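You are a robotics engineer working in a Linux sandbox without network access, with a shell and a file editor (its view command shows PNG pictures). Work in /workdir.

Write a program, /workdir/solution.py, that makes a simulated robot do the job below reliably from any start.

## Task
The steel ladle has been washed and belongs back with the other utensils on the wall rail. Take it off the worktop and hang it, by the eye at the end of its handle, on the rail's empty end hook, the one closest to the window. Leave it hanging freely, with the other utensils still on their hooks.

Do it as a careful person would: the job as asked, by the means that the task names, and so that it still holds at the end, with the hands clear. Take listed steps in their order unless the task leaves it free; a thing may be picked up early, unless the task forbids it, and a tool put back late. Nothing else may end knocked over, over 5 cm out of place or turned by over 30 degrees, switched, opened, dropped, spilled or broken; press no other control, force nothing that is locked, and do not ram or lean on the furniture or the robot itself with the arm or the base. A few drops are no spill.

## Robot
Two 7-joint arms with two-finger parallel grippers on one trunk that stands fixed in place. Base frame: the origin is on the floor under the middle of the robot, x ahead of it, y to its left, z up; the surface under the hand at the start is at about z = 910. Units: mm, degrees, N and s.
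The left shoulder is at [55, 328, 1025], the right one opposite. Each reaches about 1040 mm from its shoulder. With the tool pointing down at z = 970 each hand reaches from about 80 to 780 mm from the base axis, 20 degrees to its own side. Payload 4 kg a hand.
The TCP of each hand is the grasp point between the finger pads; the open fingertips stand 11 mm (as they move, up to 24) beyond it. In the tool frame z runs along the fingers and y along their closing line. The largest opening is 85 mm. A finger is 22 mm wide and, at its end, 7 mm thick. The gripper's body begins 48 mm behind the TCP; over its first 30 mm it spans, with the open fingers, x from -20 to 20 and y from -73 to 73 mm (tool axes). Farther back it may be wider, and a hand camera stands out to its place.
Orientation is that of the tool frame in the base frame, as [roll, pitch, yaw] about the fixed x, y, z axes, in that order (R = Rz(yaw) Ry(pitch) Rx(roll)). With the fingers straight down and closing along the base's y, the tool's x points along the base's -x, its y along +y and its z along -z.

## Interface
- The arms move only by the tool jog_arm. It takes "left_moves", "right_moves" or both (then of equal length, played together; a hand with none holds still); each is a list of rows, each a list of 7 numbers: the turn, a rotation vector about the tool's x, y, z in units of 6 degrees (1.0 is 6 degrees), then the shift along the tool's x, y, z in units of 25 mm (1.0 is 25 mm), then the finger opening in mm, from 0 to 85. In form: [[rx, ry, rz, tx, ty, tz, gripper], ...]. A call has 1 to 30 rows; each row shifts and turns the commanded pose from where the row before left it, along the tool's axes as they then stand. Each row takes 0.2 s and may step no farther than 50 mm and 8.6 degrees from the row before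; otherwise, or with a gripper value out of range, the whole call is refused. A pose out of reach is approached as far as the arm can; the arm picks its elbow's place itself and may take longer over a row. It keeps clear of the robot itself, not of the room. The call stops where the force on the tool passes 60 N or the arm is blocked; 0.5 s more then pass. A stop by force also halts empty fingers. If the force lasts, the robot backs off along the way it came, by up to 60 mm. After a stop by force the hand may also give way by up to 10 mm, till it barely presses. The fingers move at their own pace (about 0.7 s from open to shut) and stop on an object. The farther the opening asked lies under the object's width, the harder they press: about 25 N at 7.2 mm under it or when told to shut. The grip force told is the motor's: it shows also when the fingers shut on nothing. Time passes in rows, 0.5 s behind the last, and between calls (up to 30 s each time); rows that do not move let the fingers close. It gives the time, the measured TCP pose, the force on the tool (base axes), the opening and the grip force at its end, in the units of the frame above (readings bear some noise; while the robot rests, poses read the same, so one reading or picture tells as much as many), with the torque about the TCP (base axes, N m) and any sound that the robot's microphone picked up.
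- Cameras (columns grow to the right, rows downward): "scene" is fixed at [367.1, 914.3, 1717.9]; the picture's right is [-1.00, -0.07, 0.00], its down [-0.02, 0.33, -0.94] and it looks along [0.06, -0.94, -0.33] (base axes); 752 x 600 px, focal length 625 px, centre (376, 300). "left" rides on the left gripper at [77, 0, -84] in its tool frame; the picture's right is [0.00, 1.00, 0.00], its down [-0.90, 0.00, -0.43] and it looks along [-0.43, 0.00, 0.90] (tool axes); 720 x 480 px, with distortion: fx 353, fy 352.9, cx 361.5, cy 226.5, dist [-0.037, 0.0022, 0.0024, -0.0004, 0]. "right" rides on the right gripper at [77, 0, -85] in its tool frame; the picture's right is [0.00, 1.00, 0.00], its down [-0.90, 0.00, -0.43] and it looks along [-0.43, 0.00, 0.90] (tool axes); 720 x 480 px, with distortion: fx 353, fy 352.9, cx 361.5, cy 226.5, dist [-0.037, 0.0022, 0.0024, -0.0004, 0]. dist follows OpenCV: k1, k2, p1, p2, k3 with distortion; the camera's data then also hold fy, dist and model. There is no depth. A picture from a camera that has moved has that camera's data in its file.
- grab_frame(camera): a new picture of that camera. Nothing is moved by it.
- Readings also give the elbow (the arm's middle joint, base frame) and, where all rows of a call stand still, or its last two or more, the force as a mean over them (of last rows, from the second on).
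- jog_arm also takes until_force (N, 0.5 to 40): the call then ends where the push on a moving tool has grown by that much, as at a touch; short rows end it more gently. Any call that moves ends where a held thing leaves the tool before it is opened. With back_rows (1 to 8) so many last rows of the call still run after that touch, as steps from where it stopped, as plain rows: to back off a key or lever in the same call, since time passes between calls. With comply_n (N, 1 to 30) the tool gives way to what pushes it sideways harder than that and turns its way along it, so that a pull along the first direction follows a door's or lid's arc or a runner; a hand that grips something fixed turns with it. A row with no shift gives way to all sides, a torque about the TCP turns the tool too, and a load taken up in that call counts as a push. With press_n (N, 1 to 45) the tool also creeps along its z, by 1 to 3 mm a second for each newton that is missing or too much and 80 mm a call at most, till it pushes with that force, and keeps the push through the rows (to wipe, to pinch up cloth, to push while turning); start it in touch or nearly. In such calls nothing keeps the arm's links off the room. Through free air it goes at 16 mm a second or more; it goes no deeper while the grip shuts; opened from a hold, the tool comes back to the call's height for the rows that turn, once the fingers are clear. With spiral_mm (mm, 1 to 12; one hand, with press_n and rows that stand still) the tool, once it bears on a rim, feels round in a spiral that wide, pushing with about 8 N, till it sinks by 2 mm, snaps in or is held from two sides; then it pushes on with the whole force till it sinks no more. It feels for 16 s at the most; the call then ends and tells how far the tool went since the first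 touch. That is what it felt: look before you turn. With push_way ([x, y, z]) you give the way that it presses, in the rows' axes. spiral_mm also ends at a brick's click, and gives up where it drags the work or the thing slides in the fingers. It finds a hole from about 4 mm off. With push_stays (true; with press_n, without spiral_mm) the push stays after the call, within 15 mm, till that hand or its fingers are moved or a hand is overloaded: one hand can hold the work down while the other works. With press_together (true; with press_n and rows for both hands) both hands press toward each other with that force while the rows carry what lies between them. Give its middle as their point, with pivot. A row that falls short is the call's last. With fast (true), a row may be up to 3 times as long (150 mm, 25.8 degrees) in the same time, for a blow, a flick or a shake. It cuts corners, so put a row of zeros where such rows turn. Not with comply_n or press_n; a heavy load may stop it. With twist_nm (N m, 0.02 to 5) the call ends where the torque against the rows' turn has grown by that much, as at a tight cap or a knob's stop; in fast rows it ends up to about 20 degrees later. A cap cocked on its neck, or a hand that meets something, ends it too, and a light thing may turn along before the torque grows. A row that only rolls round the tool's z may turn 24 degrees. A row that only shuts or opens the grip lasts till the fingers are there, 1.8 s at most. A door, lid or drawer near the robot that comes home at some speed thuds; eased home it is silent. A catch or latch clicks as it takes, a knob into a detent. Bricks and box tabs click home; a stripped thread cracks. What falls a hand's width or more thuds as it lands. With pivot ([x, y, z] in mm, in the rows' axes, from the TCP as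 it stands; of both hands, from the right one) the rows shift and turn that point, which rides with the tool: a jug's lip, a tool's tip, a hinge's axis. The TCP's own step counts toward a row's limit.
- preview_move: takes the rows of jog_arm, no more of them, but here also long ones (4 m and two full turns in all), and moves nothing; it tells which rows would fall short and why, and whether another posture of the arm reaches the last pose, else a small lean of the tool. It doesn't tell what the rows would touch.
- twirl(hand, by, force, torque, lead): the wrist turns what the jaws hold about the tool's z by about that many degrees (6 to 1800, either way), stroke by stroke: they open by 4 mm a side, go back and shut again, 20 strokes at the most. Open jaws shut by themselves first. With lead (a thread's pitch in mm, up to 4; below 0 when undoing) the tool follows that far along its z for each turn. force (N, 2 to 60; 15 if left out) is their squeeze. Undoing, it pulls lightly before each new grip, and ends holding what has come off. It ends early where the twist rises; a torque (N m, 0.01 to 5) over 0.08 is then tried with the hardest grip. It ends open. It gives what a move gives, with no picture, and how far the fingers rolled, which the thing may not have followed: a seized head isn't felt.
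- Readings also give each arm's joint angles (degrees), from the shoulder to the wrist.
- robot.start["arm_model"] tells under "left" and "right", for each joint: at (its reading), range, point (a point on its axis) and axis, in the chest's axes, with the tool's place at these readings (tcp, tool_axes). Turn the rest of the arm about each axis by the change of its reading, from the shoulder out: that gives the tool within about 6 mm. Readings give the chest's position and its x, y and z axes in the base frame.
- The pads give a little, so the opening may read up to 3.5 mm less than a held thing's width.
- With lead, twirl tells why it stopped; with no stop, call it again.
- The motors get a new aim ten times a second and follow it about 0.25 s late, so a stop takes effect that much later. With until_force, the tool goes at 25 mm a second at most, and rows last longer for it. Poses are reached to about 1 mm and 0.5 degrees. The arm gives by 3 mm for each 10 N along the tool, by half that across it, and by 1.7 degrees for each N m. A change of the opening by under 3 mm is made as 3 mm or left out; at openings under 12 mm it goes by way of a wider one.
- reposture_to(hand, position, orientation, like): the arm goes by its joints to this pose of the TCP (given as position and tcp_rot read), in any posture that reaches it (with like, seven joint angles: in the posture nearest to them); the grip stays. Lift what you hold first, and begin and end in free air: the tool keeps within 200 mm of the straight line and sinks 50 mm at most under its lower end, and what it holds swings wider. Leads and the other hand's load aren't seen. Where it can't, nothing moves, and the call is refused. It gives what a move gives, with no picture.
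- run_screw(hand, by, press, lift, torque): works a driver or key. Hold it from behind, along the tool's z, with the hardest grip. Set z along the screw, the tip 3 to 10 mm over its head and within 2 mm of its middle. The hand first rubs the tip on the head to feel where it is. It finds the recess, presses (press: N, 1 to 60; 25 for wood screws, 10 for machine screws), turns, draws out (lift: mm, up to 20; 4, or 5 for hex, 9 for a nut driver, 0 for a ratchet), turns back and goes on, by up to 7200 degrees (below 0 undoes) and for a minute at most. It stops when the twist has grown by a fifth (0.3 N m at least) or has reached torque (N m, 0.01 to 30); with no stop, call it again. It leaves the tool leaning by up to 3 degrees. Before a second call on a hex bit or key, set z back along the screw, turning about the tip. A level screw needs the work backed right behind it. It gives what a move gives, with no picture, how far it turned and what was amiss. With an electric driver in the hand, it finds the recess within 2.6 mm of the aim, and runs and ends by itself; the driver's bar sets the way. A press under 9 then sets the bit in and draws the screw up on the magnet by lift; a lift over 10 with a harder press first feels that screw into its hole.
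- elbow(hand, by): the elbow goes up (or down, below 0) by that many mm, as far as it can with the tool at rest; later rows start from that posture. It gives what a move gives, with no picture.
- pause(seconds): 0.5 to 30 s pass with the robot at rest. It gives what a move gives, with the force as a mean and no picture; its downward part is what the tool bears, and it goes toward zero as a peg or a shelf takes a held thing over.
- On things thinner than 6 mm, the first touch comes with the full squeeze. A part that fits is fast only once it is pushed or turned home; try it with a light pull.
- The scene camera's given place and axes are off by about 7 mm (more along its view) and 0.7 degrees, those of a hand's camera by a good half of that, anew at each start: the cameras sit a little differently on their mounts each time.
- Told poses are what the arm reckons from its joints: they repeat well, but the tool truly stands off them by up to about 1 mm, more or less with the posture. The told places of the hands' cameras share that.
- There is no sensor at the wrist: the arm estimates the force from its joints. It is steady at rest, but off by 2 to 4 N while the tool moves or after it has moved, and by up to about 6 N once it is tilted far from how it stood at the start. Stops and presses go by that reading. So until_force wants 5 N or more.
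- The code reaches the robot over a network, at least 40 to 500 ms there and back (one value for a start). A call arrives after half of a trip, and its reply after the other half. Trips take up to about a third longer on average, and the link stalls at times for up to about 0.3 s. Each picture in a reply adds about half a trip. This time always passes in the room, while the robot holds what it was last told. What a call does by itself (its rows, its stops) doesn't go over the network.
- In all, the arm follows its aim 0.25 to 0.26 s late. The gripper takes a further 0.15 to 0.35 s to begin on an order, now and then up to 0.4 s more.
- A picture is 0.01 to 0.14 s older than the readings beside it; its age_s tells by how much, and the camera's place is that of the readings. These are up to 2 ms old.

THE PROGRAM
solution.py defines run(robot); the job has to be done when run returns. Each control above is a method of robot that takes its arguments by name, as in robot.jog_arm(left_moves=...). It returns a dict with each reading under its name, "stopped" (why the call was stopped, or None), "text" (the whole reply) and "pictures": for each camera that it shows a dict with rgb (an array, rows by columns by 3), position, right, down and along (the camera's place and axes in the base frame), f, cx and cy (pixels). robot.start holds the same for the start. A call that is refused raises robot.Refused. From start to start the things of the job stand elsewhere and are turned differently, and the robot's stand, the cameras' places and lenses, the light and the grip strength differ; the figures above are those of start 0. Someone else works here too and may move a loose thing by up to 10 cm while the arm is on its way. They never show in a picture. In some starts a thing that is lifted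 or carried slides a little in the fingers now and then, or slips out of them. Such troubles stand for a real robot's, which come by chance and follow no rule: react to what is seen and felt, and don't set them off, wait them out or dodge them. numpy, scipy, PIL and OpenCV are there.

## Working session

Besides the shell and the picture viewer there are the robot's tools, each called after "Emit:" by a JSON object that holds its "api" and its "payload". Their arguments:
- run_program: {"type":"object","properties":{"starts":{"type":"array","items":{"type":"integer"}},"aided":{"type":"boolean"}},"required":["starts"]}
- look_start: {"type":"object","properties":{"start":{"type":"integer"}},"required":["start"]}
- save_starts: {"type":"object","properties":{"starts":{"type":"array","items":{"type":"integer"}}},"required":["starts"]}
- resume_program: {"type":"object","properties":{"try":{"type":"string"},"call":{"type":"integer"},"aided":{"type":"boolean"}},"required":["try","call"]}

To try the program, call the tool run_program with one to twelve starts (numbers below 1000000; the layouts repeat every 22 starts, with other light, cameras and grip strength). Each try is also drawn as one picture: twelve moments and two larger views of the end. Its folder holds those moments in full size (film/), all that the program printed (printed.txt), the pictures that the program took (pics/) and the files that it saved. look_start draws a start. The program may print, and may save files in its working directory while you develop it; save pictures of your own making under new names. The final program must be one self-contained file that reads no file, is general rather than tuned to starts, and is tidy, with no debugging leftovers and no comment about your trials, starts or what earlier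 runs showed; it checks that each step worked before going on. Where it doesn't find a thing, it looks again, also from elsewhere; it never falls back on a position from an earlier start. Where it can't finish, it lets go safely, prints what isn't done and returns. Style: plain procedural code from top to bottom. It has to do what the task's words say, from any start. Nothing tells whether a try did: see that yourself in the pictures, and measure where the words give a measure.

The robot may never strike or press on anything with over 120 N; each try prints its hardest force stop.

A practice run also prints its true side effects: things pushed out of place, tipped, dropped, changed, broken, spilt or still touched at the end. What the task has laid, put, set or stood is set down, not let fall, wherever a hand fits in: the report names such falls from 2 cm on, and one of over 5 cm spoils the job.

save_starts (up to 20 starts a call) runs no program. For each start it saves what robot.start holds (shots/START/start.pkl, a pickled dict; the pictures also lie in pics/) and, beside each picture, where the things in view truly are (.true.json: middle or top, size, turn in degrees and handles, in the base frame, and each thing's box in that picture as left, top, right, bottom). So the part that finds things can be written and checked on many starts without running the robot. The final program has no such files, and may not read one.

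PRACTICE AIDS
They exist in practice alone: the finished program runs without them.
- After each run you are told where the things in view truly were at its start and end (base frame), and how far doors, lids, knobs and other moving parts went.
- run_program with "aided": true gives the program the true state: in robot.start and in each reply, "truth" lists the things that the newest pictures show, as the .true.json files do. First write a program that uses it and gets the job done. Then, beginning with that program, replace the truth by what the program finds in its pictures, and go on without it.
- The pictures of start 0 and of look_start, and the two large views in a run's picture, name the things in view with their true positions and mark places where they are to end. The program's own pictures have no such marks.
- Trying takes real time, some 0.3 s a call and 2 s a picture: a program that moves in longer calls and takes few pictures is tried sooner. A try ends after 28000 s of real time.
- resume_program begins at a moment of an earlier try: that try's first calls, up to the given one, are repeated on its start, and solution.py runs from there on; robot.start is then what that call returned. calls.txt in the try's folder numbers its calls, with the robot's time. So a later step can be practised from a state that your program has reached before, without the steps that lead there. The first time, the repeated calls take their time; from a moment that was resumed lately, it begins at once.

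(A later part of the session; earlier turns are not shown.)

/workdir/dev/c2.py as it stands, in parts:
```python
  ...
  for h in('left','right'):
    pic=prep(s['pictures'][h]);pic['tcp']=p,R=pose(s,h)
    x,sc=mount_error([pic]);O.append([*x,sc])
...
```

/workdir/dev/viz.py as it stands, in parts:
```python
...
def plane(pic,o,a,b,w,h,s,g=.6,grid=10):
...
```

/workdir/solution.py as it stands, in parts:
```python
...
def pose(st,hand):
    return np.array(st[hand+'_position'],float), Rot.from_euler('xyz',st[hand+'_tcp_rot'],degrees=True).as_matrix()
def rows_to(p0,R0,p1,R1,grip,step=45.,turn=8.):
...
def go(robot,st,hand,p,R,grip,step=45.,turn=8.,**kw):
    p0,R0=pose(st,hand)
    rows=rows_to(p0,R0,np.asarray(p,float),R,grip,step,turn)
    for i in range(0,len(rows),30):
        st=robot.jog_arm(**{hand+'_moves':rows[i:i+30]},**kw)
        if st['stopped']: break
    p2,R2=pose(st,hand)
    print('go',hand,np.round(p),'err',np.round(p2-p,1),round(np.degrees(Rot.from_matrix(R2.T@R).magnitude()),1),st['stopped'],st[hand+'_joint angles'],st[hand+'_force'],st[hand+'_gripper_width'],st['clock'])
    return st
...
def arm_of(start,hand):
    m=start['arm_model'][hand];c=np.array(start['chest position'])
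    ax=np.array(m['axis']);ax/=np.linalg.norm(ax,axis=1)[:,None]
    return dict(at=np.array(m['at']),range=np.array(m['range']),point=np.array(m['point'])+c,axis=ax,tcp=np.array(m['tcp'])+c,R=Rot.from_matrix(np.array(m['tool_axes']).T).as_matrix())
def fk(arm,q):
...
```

View /workdir/pics/a.png

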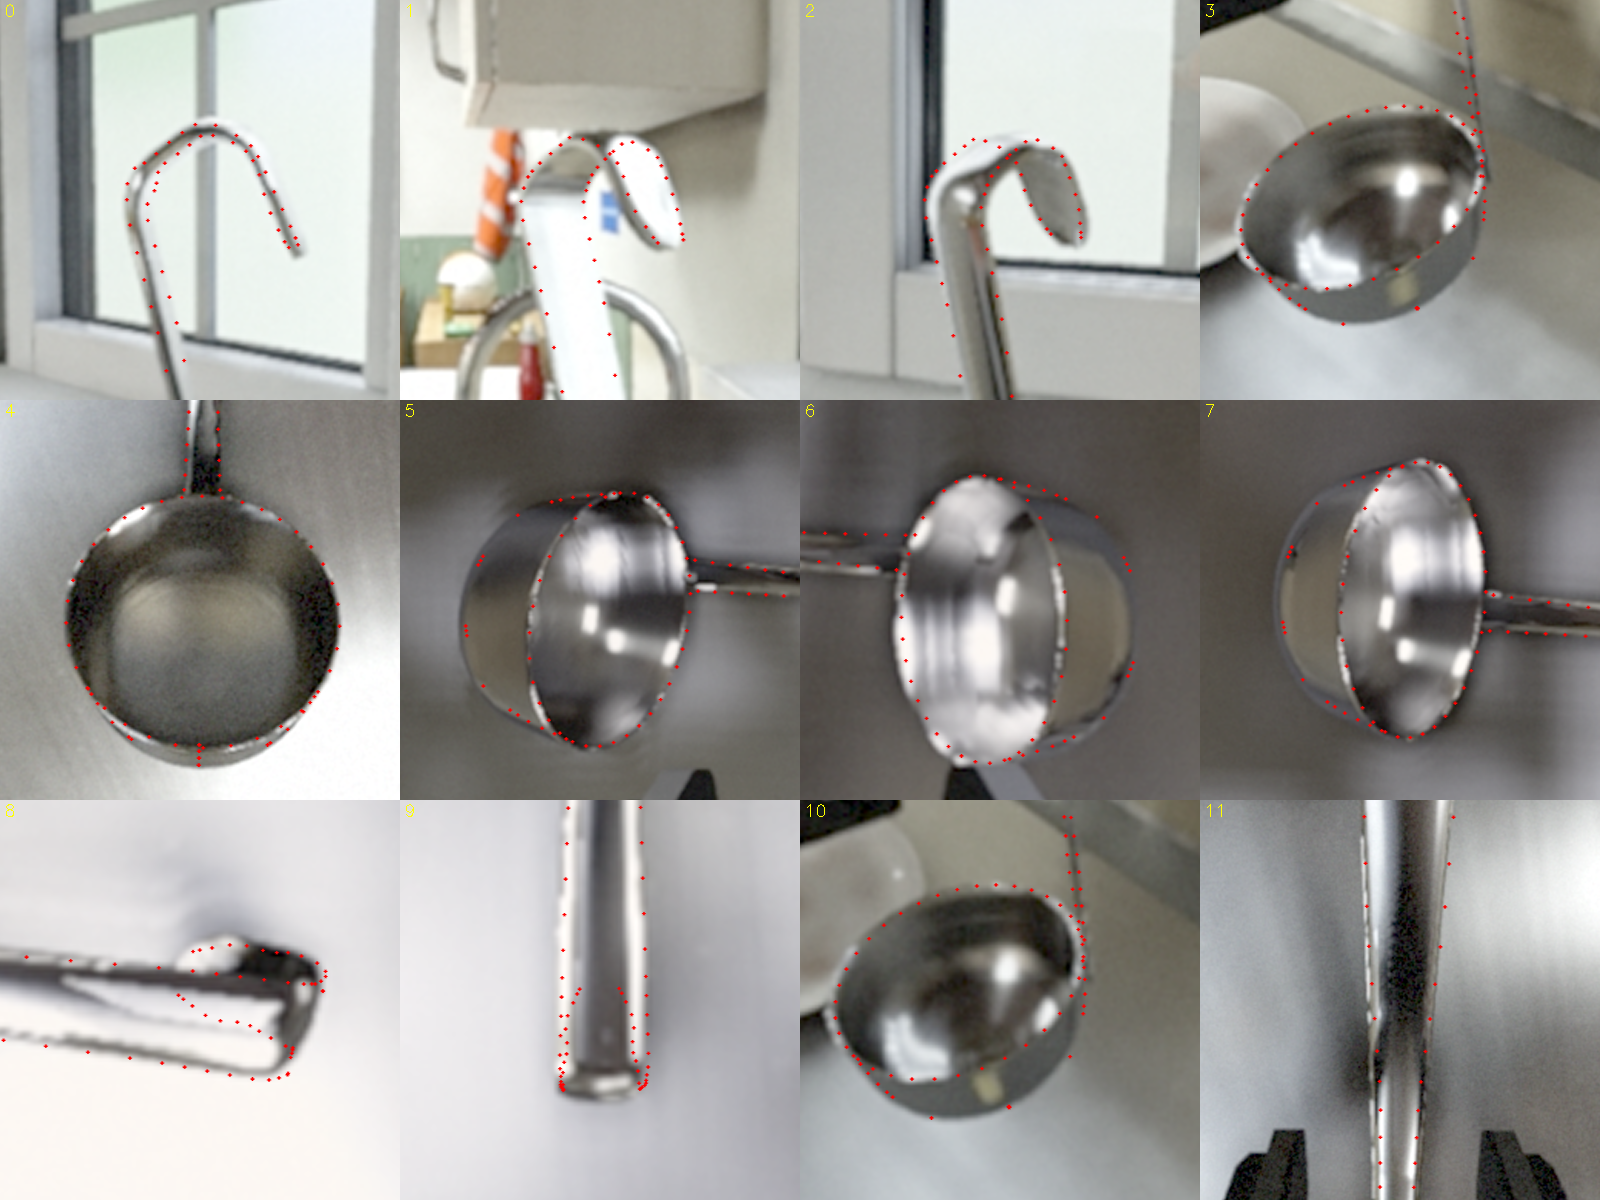

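```bash
cd /workdir; cat > main.py <<'EOF'
"""Hang the ladle on the wall rail's end hook.

The eye is the curled end of the flat handle, so the handle has to meet the wall edge on. The left
hand pinches the handle's edges from above and stands the ladle up, the right hand takes it over by
its faces and lowers the eye onto the hook. Things are found by fitting their outlines to the edges
in the hand cameras' pictures. Units: mm, degrees, N; base frame unless said otherwise.
"""
import cv2
import numpy as np
from scipy.spatial.transform import Rotation

X, Y, Z = np.eye(3)
WORKTOP = 910.0
OPEN = 85.0

# The ladle's frame: x along the handle from the eye to the bowl, y across it, z to the bowl's side.
# The handle from the tip of its curl on: x, y, z, half width, half thickness.
HANDLE = np.array([
    [21.0, 0, -22.6, 4.0, 0.7], [17.0, 0, -21.8, 6.2, 0.8], [11.0, 0, -20.6, 7.8, 0.9],
    [5.2, 0, -19.0, 8.3, 1.0], [1.8, 0, -16.9, 8.7, 1.0], [0.0, 0, -13.2, 9.0, 1.1],
    [0.7, 0, -9.0, 9.2, 1.2], [2.9, 0, -4.3, 9.5, 1.3], [5.4, 0, -1.3, 9.7, 1.4],
    [9.0, 0, 0.2, 9.8, 1.5], [30, 0, 0, 9.6, 1.6], [70, 0, 0, 8.4, 1.5], [110, 0, 0, 7.0, 1.4],
    [150, 0, 0, 5.6, 1.3], [190, 0, 0.2, 5.2, 1.1], [225, 0, 2.7, 5.4, 1.0], [258, 0, 5.2, 6.3, 1.0]])
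RIM_CENTRE = np.array([260.0, 0, 46.6])
RIM_RADIUS = 41.4
BOWL_AXIS = np.array([0.9976, 0, -0.069])
EYE = np.array([1.3, 0, -12.7])           # where the inside of the curl rests on a hook
HANG_LEAN = 11.0                          # of the handle, with the weight right under the eye
PICK_AT = 150.0                           # along the handle
TAKE_AT = 65.0
TAKE_TILT = 20.0                          # the right hand points upward, to reach the rail

# A hook's frame: the base's axes, at the middle of the wire in the bottom of its U.
HOOK = np.array([
    [-14.7, 0, 18.8], [-14.7, 0, 8.5], [-14.0, 0, 5.2], [-12.2, 0, 2.5], [-9.5, 0, 0.6], [-6.2, 0, 0],
    [6.2, 0, 0], [9.5, 0, 0.6], [12.2, 0, 2.5], [14.0, 0, 5.2], [14.7, 0, 8.5], [14.7, 0, 46]])
WIRE_RADIUS = 1.6
HOOK_SPACING = 100.0
RAIL_END = np.array([22.0, 50.0, 54.5])
RAIL_RADIUS = 5.4

CAMERA_AT = np.array([77.0, 0, -84.5])    # in the tool's frame
CAMERA_TILT = 25.5
# The part of a hand camera's picture that the open gripper may cover.
GRIPPER_AREA = np.array([[0, 350], [70, 350], [150, 285], [185, 262], [262, 262], [266, 350], [230, 435],
                         [490, 435], [454, 350], [458, 262], [535, 262], [570, 285], [650, 350],
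                         [720, 350], [720, 480], [0, 480]], np.int32)


# ---------------------------------------------------------------- geometry

def unit(v):
    return v / (np.linalg.norm(v, axis=-1, keepdims=True) + 1e-12)


def turn(axis, degrees):
    """Rotation matrix, or a stack of them for an array of angles."""
    return Rotation.from_rotvec(np.radians(degrees)[..., None] * axis).as_matrix()


def heading(v):
    return np.degrees(np.arctan2(v[1], v[0]))


def pointing(yaw, pitch):
    """Tool axes with the fingers at this heading and slope, and the camera on the upper or far side."""
    return turn(Z, yaw) @ turn(Y, -pitch) @ np.column_stack([Z, -Y, X])


def along_path(path, lengths):
    """The rows of a polyline at these arc lengths, and its directions there."""
    arc = np.r_[0, np.cumsum(np.linalg.norm(np.diff(path[:, :3], axis=0), axis=1))]
    here, before, after = (np.column_stack([np.interp(lengths + d, arc, column) for column in path.T])
                           for d in (0, -1, 1))
    return here, unit((after - before)[:, :3])


def on_handle(x):
    return np.array([x, 0, 0])


# ---------------------------------------------------------------- arms

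def arm_model(start, hand):
    model = start["arm_model"][hand]
    origin, axes = np.array(start["chest position"]), np.array(start["chest axes"]).T
    return {"at": np.array(model["at"]), "range": np.array(model["range"]),
            "point": np.array(model["point"]) @ axes.T + origin, "axis": unit(np.array(model["axis"]) @ axes.T),
            "tcp": axes @ model["tcp"] + origin,
            "axes": Rotation.from_matrix(axes @ np.array(model["tool_axes"]).T).as_matrix()}


def forward(arm, joints):
    """The tool's place and axes, and each joint's point and axis."""
    turns = Rotation.from_rotvec(np.radians(joints - arm["at"])[:, None] * arm["axis"]).as_matrix()
    R, shift, points, axes = np.eye(3), np.zeros(3), [], []
    for point, axis, step in zip(arm["point"], arm["axis"], turns):
        points.append(R @ point + shift)
        axes.append(R @ axis)
        R = R @ step
        shift = points[-1] - R @ point
    return R @ arm["tcp"] + shift, R @ arm["axes"], np.array(points), np.array(axes)


def posture_for(arm, place, R):
    """Joint angles for a tool pose, with the elbow up and clear of the limits; None if out of reach."""
    low, high = arm["range"].T + [[4], [-4]]
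    reach = place - 310 * R[:, 2] - arm["point"][1]
    bend = 60 if R[2, 2] < -0.6 else -40
    best, least = None, np.inf
    for roll in (0, -130, 130) if bend > 0 else (0,):
        q = np.array([heading(reach) * np.sign(arm["axis"][0, 2]), 20, 0, 90, 0, bend, roll])
        for i in range(50):
            p, axes, points, hinges = forward(arm, q)
            error = np.r_[(place - p) / 300, Rotation.from_matrix(R @ axes.T).as_rotvec()]
            J = np.vstack([np.cross(hinges, p - points).T / 300, hinges.T])
            inverse = J.T @ np.linalg.inv(J @ J.T + 1e-3 * np.eye(6))
            strain = (2 * q - low - high) / (high - low)
            wish = -0.3 * strain ** 9 - np.radians(q) * [0, 0, 0.3, 0, 0.05, 0, 0]
            step = inverse @ error + (i < 40) * (wish - inverse @ J @ wish)
            q = np.clip(q + np.degrees(step) * min(1, 0.4 / (np.abs(step).max() + 1e-9)), low, high)
        cost = np.sum(strain ** 4) + abs(q[2]) / 60
        if np.linalg.norm(error) < 2e-3 and points[3, 2] > WORKTOP + 200 and cost < least:
            best, least = q, cost
    return best


def tool(rig, hand):
    now = rig["now"]
    return (np.array(now[hand + "_position"], float),
            Rotation.from_euler("xyz", now[hand + "_tcp_rot"], degrees=True).as_matrix())


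def opening(rig, hand):
    return rig["now"][hand + "_gripper_width"]


def is_at(rig, hand, place, R):
    p, axes = tool(rig, hand)
    return np.linalg.norm(p - place) < 4 and Rotation.from_matrix(axes.T @ R).magnitude() < np.radians(2)


def jog(rig, hand, place, R=None, step=25.0, **limits):
    """Move the tool in a straight line. True if it arrived without a stop."""
    p, axes = tool(rig, hand)
    R = axes if R is None else R
    swing = Rotation.from_matrix(axes.T @ R).as_rotvec(degrees=True)
    count = int(max(np.linalg.norm(place - p) / step, np.linalg.norm(swing) / 6)) + 1
    rows = []
    for _ in range(count):
        rows.append(np.r_[swing / 6 / count, axes.T @ (place - p) / 25 / count, rig["grip"][hand]].tolist())
        axes = axes @ Rotation.from_rotvec(swing / count, degrees=True).as_matrix()
    for first in range(0, count, 30):
        rig["now"] = rig["robot"].jog_arm(**{hand + "_moves": rows[first:first + 30]}, **limits)
        if rig["now"]["stopped"]:
            return False
    return is_at(rig, hand, place, R)


def shift(rig, hand, by, **options):
    return jog(rig, hand, tool(rig, hand)[0] + by, **options)


def set_grip(rig, hand, width):
    rig["grip"][hand] = float(width)
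    rig["now"] = rig["robot"].jog_arm(**{hand + "_moves": [[0, 0, 0, 0, 0, 0, float(width)]] * 3})


def travel(rig, hand, place, R):
    """Take the tool through free air by the arm's joints, so that the posture is known on arrival."""
    arm = rig["arms"][hand]
    goal = posture_for(arm, place, R)
    if goal is None:
        return False
    begin = np.array(rig["now"][hand + "_joint angles"])
    share = 1 / (int(np.abs(goal - begin).max() / 70) + 1)
    done, stride = 0.0, share
    while done < 0.999:
        part = min(done + stride, 1.0)
        joints = begin + (goal - begin) * part
        p, axes = (place, R) if part > 0.999 else forward(arm, joints)[:2]
        try:
            rig["now"] = rig["robot"].reposture_to(
                hand=hand, position=p.tolist(), like=joints.tolist(),
                orientation=Rotation.from_matrix(axes).as_euler("xyz", degrees=True).tolist())
        except rig["robot"].Refused:
            if stride > share / 3:
                stride /= 2
                continue
            jog(rig, hand, p, axes)
        if rig["now"]["stopped"]:
            return False
        done, stride = part, share
    return is_at(rig, hand, place, R) or jog(rig, hand, place, R)


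# ---------------------------------------------------------------- pictures

def edge_map(rgb):
    """Sharp edges as (cos, sin) of twice their direction, of length 0 to 1. Soft gleams drop out."""
    grey = np.log(rgb.astype(np.float32).mean(axis=2) + 20)
    fine, coarse = ((cv2.Sobel(g, cv2.CV_32F, 1, 0) + 1j * cv2.Sobel(g, cv2.CV_32F, 0, 1)) / 8
                    for g in (cv2.GaussianBlur(grey, (0, 0), blur) for blur in (0.8, 3.0)))
    sharp = np.maximum(np.abs(fine) - np.abs(coarse), 0)
    noise = max(3 * np.median(np.abs(fine)), 0.012)
    edges = sharp / (sharp + noise) * (fine / (np.abs(fine) + 1e-9)) ** 2
    return np.dstack([edges.real, edges.imag]).astype(np.float32)


def as_view(picture, tool_pose):
    view = {key: np.array(picture[key], float) for key in ("position", "right", "down", "along")}
    edges = edge_map(picture["rgb"])
    view.update(rgb=picture["rgb"], tool=tool_pose, dist=np.array(picture.get("dist", np.zeros(5)), float),
                focal=np.array([picture["f"], picture.get("fy", picture["f"])]),
                centre=np.array([picture["cx"], picture["cy"]]), free=np.ones(edges.shape[:2], np.float32),
                edges={blur: cv2.GaussianBlur(edges, (0, 0), blur) * (1 + blur / 2) if blur else edges
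                       for blur in (0, 1, 2, 4)})
    return view


def look(rig, hand):
    return as_view(rig["robot"].grab_frame(camera=hand)["pictures"][hand], tool(rig, hand))


def corrected(view, mount):
    """The view with its camera where it truly sits, and with the open gripper masked out."""
    roll = turn(view["along"], mount[3])
    return dict(view, position=view["position"] + view["tool"][1] @ mount[:3], right=roll @ view["right"],
                down=roll @ view["down"], free=cv2.fillPoly(view["free"].copy(), [GRIPPER_AREA], 0))


def project(view, points):
    d = points - view["position"]
    depth = np.maximum(d @ view["along"], 1)
    x, y = d @ view["right"] / depth, d @ view["down"] / depth
    k1, k2, p1, p2, k3 = view["dist"]
    r = np.minimum(x * x + y * y, 3)
    scale = 1 + r * (k1 + r * (k2 + r * k3))
    return np.stack([x * scale + 2 * p1 * x * y + p2 * (r + 2 * x * x),
                     y * scale + p1 * (r + 2 * y * y) + 2 * p2 * x * y], -1) * view["focal"] + view["centre"]


def on_level(view, pixels, height):
    """Where the rays through these pixels meet a level plane."""
    flat = cv2.undistortPoints(((pixels - view["centre"]) / view["focal"])[:, None], np.eye(3), view["dist"])[:, 0]
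    rays = flat[:, :1] * view["right"] + flat[:, 1:] * view["down"] + view["along"]
    return view["position"] + rays * (height - view["position"][2]) / np.minimum(rays[:, 2:], -1e-3)


def edge_support(view, points, directions, blur):
    """For (candidates, points, 3) of an outline: how well an edge runs along each, and if it is in view."""
    pixels = project(view, points)
    run = project(view, points + directions) - pixels
    pixels = np.clip(pixels, -10, 2000).astype(np.float32)
    edge = cv2.remap(view["edges"][blur], pixels, None, cv2.INTER_LINEAR)
    seen = cv2.remap(view["free"], pixels, None, cv2.INTER_NEAREST)
    a, b = run[..., 0], run[..., 1]
    return seen * (edge[..., 0] * (b * b - a * a) - edge[..., 1] * 2 * a * b) / (a * a + b * b + 1e-6), seen


def rod_outline(camera, centres, directions, wide, thick):
    """Both outlines of a rod whose section has the half axes wide and thick."""
    outward = np.cross(directions, centres - camera)
    a, b = ((outward * axis).sum(-1, keepdims=True) for axis in (wide, thick))
    side = (a * wide + b * thick) / np.sqrt(a * a + b * b + 1e-9)
    return (np.concatenate([centres + side, centres - side], -2),
            np.concatenate([np.broadcast_to(directions, side.shape)] * 2, -2))


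def grid(*axes):
    return np.stack(np.meshgrid(*axes, indexing="ij"), -1).reshape(-1, len(axes)).astype(float)


def best_fit(score, candidates, spread, tries=3, blur=2):
    """Maximise score(rows of parameters, blur): pick the best distinct candidates and climb from each."""
    values = np.concatenate([score(candidates[i:i + 2000], blur) for i in range(0, len(candidates), 2000)])
    random = np.random.default_rng(0)
    results = []
    for _ in range(min(tries, len(candidates))):
        x = candidates[np.argmax(values)]
        values[np.all(np.abs(candidates - x) <= 2 * np.array(spread), axis=1)] = -np.inf
        root = np.diag(np.array(spread, float))
        for level in (blur, 2, 2, 1, 1, 1, 1, 0, 0, 0, 0, 0):
            cloud = x + random.standard_normal((200, len(x))) @ root.T
            top = cloud[np.argsort(-score(cloud, level))[:20]]
            x = top.mean(axis=0)
            root = np.linalg.cholesky(0.75 * np.cov(top.T) + 0.25 * root @ root.T + 1e-9 * np.eye(len(x)))
        results.append((x, float(score(x[None], 0)[0])))
    return max(results, key=lambda result: result[1])


def mount_error(views):
    """How a hand's camera sits off its told place (shift in tool axes, roll), from the open fingertips."""
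    lines = (([10.5, 1, 9.7], [10.5, 5.5, 9.7], 8), ([6, 0, 11], [-6, 0, 11], 10),
             ([-11, 0, 6], [-11, 0, -20], 14), ([11, 7, 6], [11, 7, -2], 6))
    finger = np.vstack([np.linspace(a, b, count) for a, b, count in lines]) + Y * (OPEN / 2 + 0.1)
    runs = np.vstack([np.tile(unit(np.subtract(b, a)), (count, 1)) for a, b, count in lines])
    points, runs = (np.vstack([rows, rows * [1, -1, 1]]) for rows in (finger, runs))

    def score(errors, blur):
        seen_as = (points - errors[:, None, :3] - CAMERA_AT) @ turn(turn(Y, -CAMERA_TILT) @ Z, errors[:, 3])
        return np.mean([edge_support(view, view["tool"][0] + (seen_as + CAMERA_AT) @ view["tool"][1].T,
                                     runs @ view["tool"][1].T, blur)[0].mean(axis=1) for view in views], axis=0)

    sideways = np.arange(-12, 13, 1.2)
    error, quality = best_fit(score, grid(sideways, sideways, np.arange(-18, 19, 2), [0]), [1.2, 1.2, 2.5, 0.6])
    return error if quality > 0.3 else np.zeros(4)


# ---------------------------------------------------------------- finding the hook

def hook_score(views, rows, blur, with_neighbours):
    """Rows are places of the end hook. The rail has to begin beside it and not run on beyond."""
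    wire, wire_runs = along_path(HOOK, np.arange(1, 85, 3.0))
    across = np.tile(Y * WIRE_RADIUS, (len(wire), 1))
    parts = [(wire, wire_runs, across, np.cross(wire_runs, across), 1.0)]
    rail = [(np.arange(5, 150, 15), 0.5)]
    if with_neighbours:
        rail = [(np.arange(5, 300, 20), 1.0), (np.arange(-8, -60, -8), -1.0)]
        for k in (1, 2):
            parts.append((wire[18:] - Y * HOOK_SPACING * k, Z, Y * WIRE_RADIUS, X * WIRE_RADIUS, 0.7))
    parts += [(RAIL_END - np.outer(lengths, Y), Y, X * RAIL_RADIUS, Z * RAIL_RADIUS, weight)
              for lengths, weight in rail]
    total = count = 0
    for view in views:
        for centres, runs, wide, thick, weight in parts:
            outline = rod_outline(view["position"], centres + rows[:, None], runs, wide, thick)
            total = total + weight * edge_support(view, *outline, blur)[0].sum(axis=1)
            count += max(weight, 0) * 2 * len(centres)
    return total / count


def search_hook(views):
    """The end hook anywhere in the first view, at any distance within the arm's reach."""
    def score(rows, blur):
        return hook_score(views, rows, blur, True)

    camera = views[0]["position"]
    rows = grid(np.arange(220, 600, 30), np.arange(-0.75, 0.45, 0.016), np.arange(-0.25, 0.45, 0.025))
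    places = camera + rows[:, :1] * np.column_stack([np.ones(len(rows)), rows[:, 1:]])
    return best_fit(score, places, [10, 5, 5], tries=6, blur=4)


def refine_hook(views, guess):
    def score(rows, blur):
        return hook_score(views, rows, blur, False)

    near = np.arange(-6, 7, 1.5)
    return best_fit(score, guess + grid(np.arange(-15, 16, 3), near, near), [2, 1, 1])


def find_hook(rig, first_view):
    """Look at the wall beside the window with the right hand. The end hook's place, or None."""
    facing = pointing(0, TAKE_TILT)
    for aside, up in ((0, 0), (90, -60), (-90, 60)):
        views = []
        for place in ([570, -430, 1480], [570, -350, 1520], [570, -510, 1450]):
            if travel(rig, "right", np.add(place, [0, aside, up]), facing):
                views.append(look(rig, "right"))
        if len(views) < 2:
            continue
        mount = rig["mount"]["right"] = mount_error(views + [first_view])
        rough, quality = search_hook([corrected(view, mount) for view in views])
        if quality < 0.2:
            continue
        views = []
        for offset in ([-75, -70, -55], [-75, 0, -75], [-70, 85, -50]):
            if travel(rig, "right", rough + offset, facing):
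                views.append(corrected(look(rig, "right"), mount))
        shift(rig, "right", -X * 40)
        if len(views) >= 2:
            hook, quality = refine_hook(views, rough)
            if quality > 0.25:
                return hook
    return None


# ---------------------------------------------------------------- finding the ladle

def ladle_score(views, origins, axes, blur, lengths, with_bowl):
    """Mean edge support of the ladle's outline, over these arc lengths of the handle and maybe the bowl."""
    section, runs = along_path(HANDLE, lengths)
    wide, thick = section[:, 3:4] * Y, np.cross(runs, Y) * section[:, 4:5]
    angles = np.linspace(0, 2 * np.pi, 32, endpoint=False)[:, None]
    spokes = np.cos(angles) * Y + np.sin(angles) * np.cross(BOWL_AXIS, Y)
    rim = np.broadcast_to(RIM_CENTRE + RIM_RADIUS * spokes, (len(origins), 32, 3))
    rim_runs = np.broadcast_to(np.cross(BOWL_AXIS, spokes), rim.shape)
    fan = np.linspace(-1.25, 1.25, 10)[:, None]
    total = count = 0
    for view in views:
        camera = (view["position"] - origins)[:, None] @ axes
        points, directions = rod_outline(camera, section[:, :3], runs, wide, thick)
        if with_bowl:
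            # The bowl's bottom is a disc of radius 17, rounded off by 21.
            sight = unit(RIM_CENTRE + 19 * BOWL_AXIS - camera)
            side = unit(np.cross(sight, BOWL_AXIS))
            outward = np.cos(fan) * np.cross(side, sight) + np.sin(fan) * side
            radial = unit(outward - (outward @ BOWL_AXIS)[..., None] * BOWL_AXIS)
            points = np.concatenate([points, rim, RIM_CENTRE + 19 * BOWL_AXIS + 17 * radial + 21 * outward], 1)
            directions = np.concatenate([directions, rim_runs, np.cross(sight, outward)], 1)
        back = axes.transpose(0, 2, 1)
        support, seen = edge_support(view, origins[:, None] + points @ back, directions @ back, blur)
        total, count = total + support.sum(axis=1), count + seen.sum(axis=1)
    return total / np.maximum(count, 0.7 * points.shape[1] * np.sqrt(len(views)))


def lying_pose(rows):
    """Rows: x, y of the handle's middle, yaw, roll, and how far the eye's end dips below its rest."""
    roll = np.radians(rows[:, 3:4])
    curl = HANDLE[:10]
    lowest = ((curl[:, 2] - RIM_CENTRE[2]) * np.cos(roll) - curl[:, 3] * np.abs(np.sin(roll))).min(axis=1) - 1
    height = 42 + 2.5 * np.cos(roll[:, 0]) ** 2
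    pitch = np.degrees(np.arcsin((-lowest - height) / 240)) - rows[:, 4]
    axes = turn(Z, rows[:, 2]) @ turn(Y, pitch) @ turn(X, rows[:, 3])
    middle = axes @ on_handle(150)
    return np.column_stack([rows[:, :2] - middle[:, :2], WORKTOP + height - (axes @ RIM_CENTRE)[:, 2]]), axes


def lying_score(views, rows, blur):
    lengths = np.r_[8, 16, 22, 27, 32, np.arange(42, 290, 10)]
    return (ladle_score(views, *lying_pose(rows), blur, lengths, True)
            - 0.002 * rows[:, 4] ** 2 - 0.02 * (rows[:, 3] / 90) ** 2)


def search_ladle(views):
    """Try every long straight edge on the worktop as the handle."""
    candidates = []
    for view in views:
        grey = cv2.createCLAHE(3.0, (6, 4)).apply(cv2.cvtColor(view["rgb"], cv2.COLOR_RGB2GRAY))
        lines = cv2.createLineSegmentDetector().detect(grey)[0]
        if lines is None:
            continue
        pixels = lines.reshape(-1, 2, 2).astype(float)
        ends = on_level(view, pixels.reshape(-1, 2), WORKTOP + 15)[:, :2].reshape(-1, 2, 2)
        middles, spans = ends.mean(axis=1), ends[:, 1] - ends[:, 0]
        column, row = pixels.mean(axis=1).astype(int).clip(0, np.array(grey.shape[::-1]) - 1).T
        length = np.linalg.norm(spans, axis=1) * view["free"][row, column] * (np.linalg.norm(middles, axis=1) < 850)
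        for k in np.argsort(-length)[:25]:
            if length[k] < 25:
                break
            run = unit(spans[k])
            rows = grid(np.arange(-130, 131, 7), [-7, 0, 7], heading(run) + np.array([0, 180]), [-50, 0, 50], [0])
            rows[:, :2] = middles[k] + rows[:, :1] * run + rows[:, 1:2] * [-run[1], run[0]]
            candidates.append(rows)
    if not candidates:
        return None, 0.0
    return best_fit(lambda rows, blur: lying_score(views, rows, blur), np.vstack(candidates),
                    [5, 5, 2, 15, 0.7], tries=10, blur=4)


def refine_ladle(views, guess):
    rows = guess + grid([-5, 0, 5], [-5, 0, 5], [-2, 0, 2], np.arange(-30, 31, 10), [0])
    return best_fit(lambda rows, blur: lying_score(views, rows, blur), rows, [2.5, 2.5, 1, 6, 1])


def look_down_at(rig, hand, spot, aside=0.0):
    """A view of this spot of the worktop from above, or None if the arm doesn't get there."""
    target = np.array([spot[0], spot[1], WORKTOP])
    yaw = heading(target - rig["arms"][hand]["point"][1])
    for pitch in (-72, -60, -48):
        R = pointing(yaw, pitch)
        camera = target - R @ turn(Y, 10 - CAMERA_TILT) @ Z * 380 + R[:, 1] * aside
        if travel(rig, hand, camera - R @ CAMERA_AT, R):
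            return corrected(look(rig, hand), rig["mount"][hand])
    return None


def held_pose(rows, origin, axes, at):
    """Rows: a shift and a turn of a held ladle about the gripped spot of its handle, in its own axes."""
    turned = axes @ Rotation.from_rotvec(rows[:, 3:], degrees=True).as_matrix()
    return origin + (on_handle(at) + rows[:, :3]) @ axes.T - turned @ on_handle(at), turned


def fit_held(views, origin, axes, at, candidates, give, lengths, with_bowl=False):
    """Fit a ladle that is held or hung near a known pose; give is how far each parameter may stray."""
    def score(rows, blur):
        strain = ((rows / give) ** 2).sum(axis=1)
        return ladle_score(views, *held_pose(rows, origin, axes, at), blur, lengths, with_bowl) - 0.01 * strain

    row, quality = best_fit(score, candidates, np.minimum(give, 2.0))
    origins, turned = held_pose(row[None], origin, axes, at)
    return origins[0], turned[0], quality
EOF
cat > dev/wrap.py <<'EOF'

import pickle as _pk, time as _tm
LOG=[]
class _Spy:
    def __init__(s,r): s.r=r;s.start=r.start;s.Refused=r.Refused;s.truth=None;s.n=0;s.note(r.start)
    def note(s,out):
        for t in out.get('truth',[]):
            if t['name']=='ladle': s.truth={k:t[k] for k in('centre','yaw','tilt')}
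    def __getattr__(s,name):
        def call(**kw):
            s.n+=1
            try: out=getattr(s.r,name)(**kw)
            except s.Refused as e:
                print('   REFUSED',name,kw.get('hand'),np.round(kw.get('like',[0])),e);raise
            s.note(out)
            if name=='grab_frame':
                h=kw['camera'];p=dict(out['pictures'][h]);p['rgb']=cv2.imencode('.png',p['rgb'])[1]
                LOG.append(dict(hand=h,pic=p,now={k:v for k,v in s.now.items() if k not in('pictures','truth')},truth=s.truth,n=s.n))
                print(f'   #{s.n} pic {len(LOG)-1} {h}',s.truth)
            elif name!='preview_move':
                s.now=out;h=kw.get('hand') or ('left' if 'left_moves' in kw else 'right')
                extra=[l for l in out['text'].split('\n') if not l.startswith(('left_','right_','clock','chest','left joints','right joints'))]
                print(f"   #{s.n} {out['clock']} {name[:3]} {h[0]}",np.round(out[h+'_position'],1).tolist(),np.round(out[h+'_joint angles']).astype(int).tolist(),'w',out[h+'_gripper_width'],'F',out[h+'_force'],*[e[:130] for e in extra])
            return out
        return call
def _spy(name):
    f=globals()[name]
    def g(*a,**k):
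        t=_tm.time();r=f(*a,**k)
        def sh(x):
            if isinstance(x,tuple): return [sh(y) for y in x]
            if isinstance(x,np.ndarray) and x.shape==(3,3): return np.round(Rotation.from_matrix(x).as_euler('xyz',degrees=True),1).tolist()
            if isinstance(x,(np.ndarray,float)): return np.round(x,2).tolist()
            return x
        print('  ',name,sh(r),f'{_tm.time()-t:.1f}s');return r
    globals()[name]=g
for _n in('mount_error','search_hook','refine_hook','search_ladle','refine_ladle','fit_held','see_in_right','see_in_left','see_hanging'):
    if _n in globals(): _spy(_n)
_run=run
def run(robot):
    try: _run(_Spy(robot))
    finally: _pk.dump(LOG,open('log.pkl','wb'))
EOF
cat > dev/e5.py <<'EOF'

def run(robot):
    rig={"robot":robot,"now":robot.start,"grip":{"left":OPEN,"right":OPEN},"arms":{h:arm_model(robot.start,h) for h in("left","right")},"mount":{"left":np.zeros(4)}}
    first={h:as_view(robot.start["pictures"][h],tool(rig,h)) for h in("left","right")}
    hook=find_hook(rig,first["right"]);print('HOOK',hook)
    travel(rig,'right',np.array([600,-500,1560.]),pointing(0,10))
    rig['mount']['left']=mount_error([first['left']])
    views=[look_down_at(rig,'left',s) for s in([350,150],[370,-30],[370,-210])]
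    views=[v for v in views if v]
    lie,q=search_ladle(views)
    L=robot.truth;a=np.radians(L['yaw']);u=np.array([np.cos(a),np.sin(a),0]);c=np.array(L['centre'])
    v=[look_down_at(rig,'left',c,s) for s in(-60,60)]
    lie,q=search_ladle(v)
    at=(130,150,170,190)[int(abs(L['yaw']))%4];print('AT',at)
    for k in range(3):
        L=robot.truth;a=np.radians(L['yaw']);u=np.array([np.cos(a),np.sin(a),0]);g=np.array(L['centre'])+u*(at-155);R=pointing(L['yaw']+180,-90)
        g[2]=1035
        if not travel(rig,'left',g,R): print('UNREACH');return
        look(rig,'left')
        g[2]=975;jog(rig,'left',g,R,step=5,until_force=8);look(rig,'left')
        if np.linalg.norm(np.subtract(robot.truth['centre'],L['centre']))<3: break
        print('MOVED');g[2]=1035;jog(rig,'left',g,R)
    rig['grip']['left']=40.
    g[2]=940;jog(rig,'left',g,R,step=5,until_force=8)
    g[2]=926;jog(rig,'left',g,R,step=1.2,until_force=6)
    shift(rig,'left',Z*2.8);set_grip(rig,'left',0);look(rig,'left')
    shift(rig,'left',Z*100,step=15);look(rig,'left')
    travel(rig,'left',np.array([550,60,1190.]),pointing(-38,0));look(rig,'left')
    robot.pause(seconds=5);look(rig,'left')
EOF
cat main.py dev/e5.py dev/wrap.py > solution.py
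```

```text
(no output)
```

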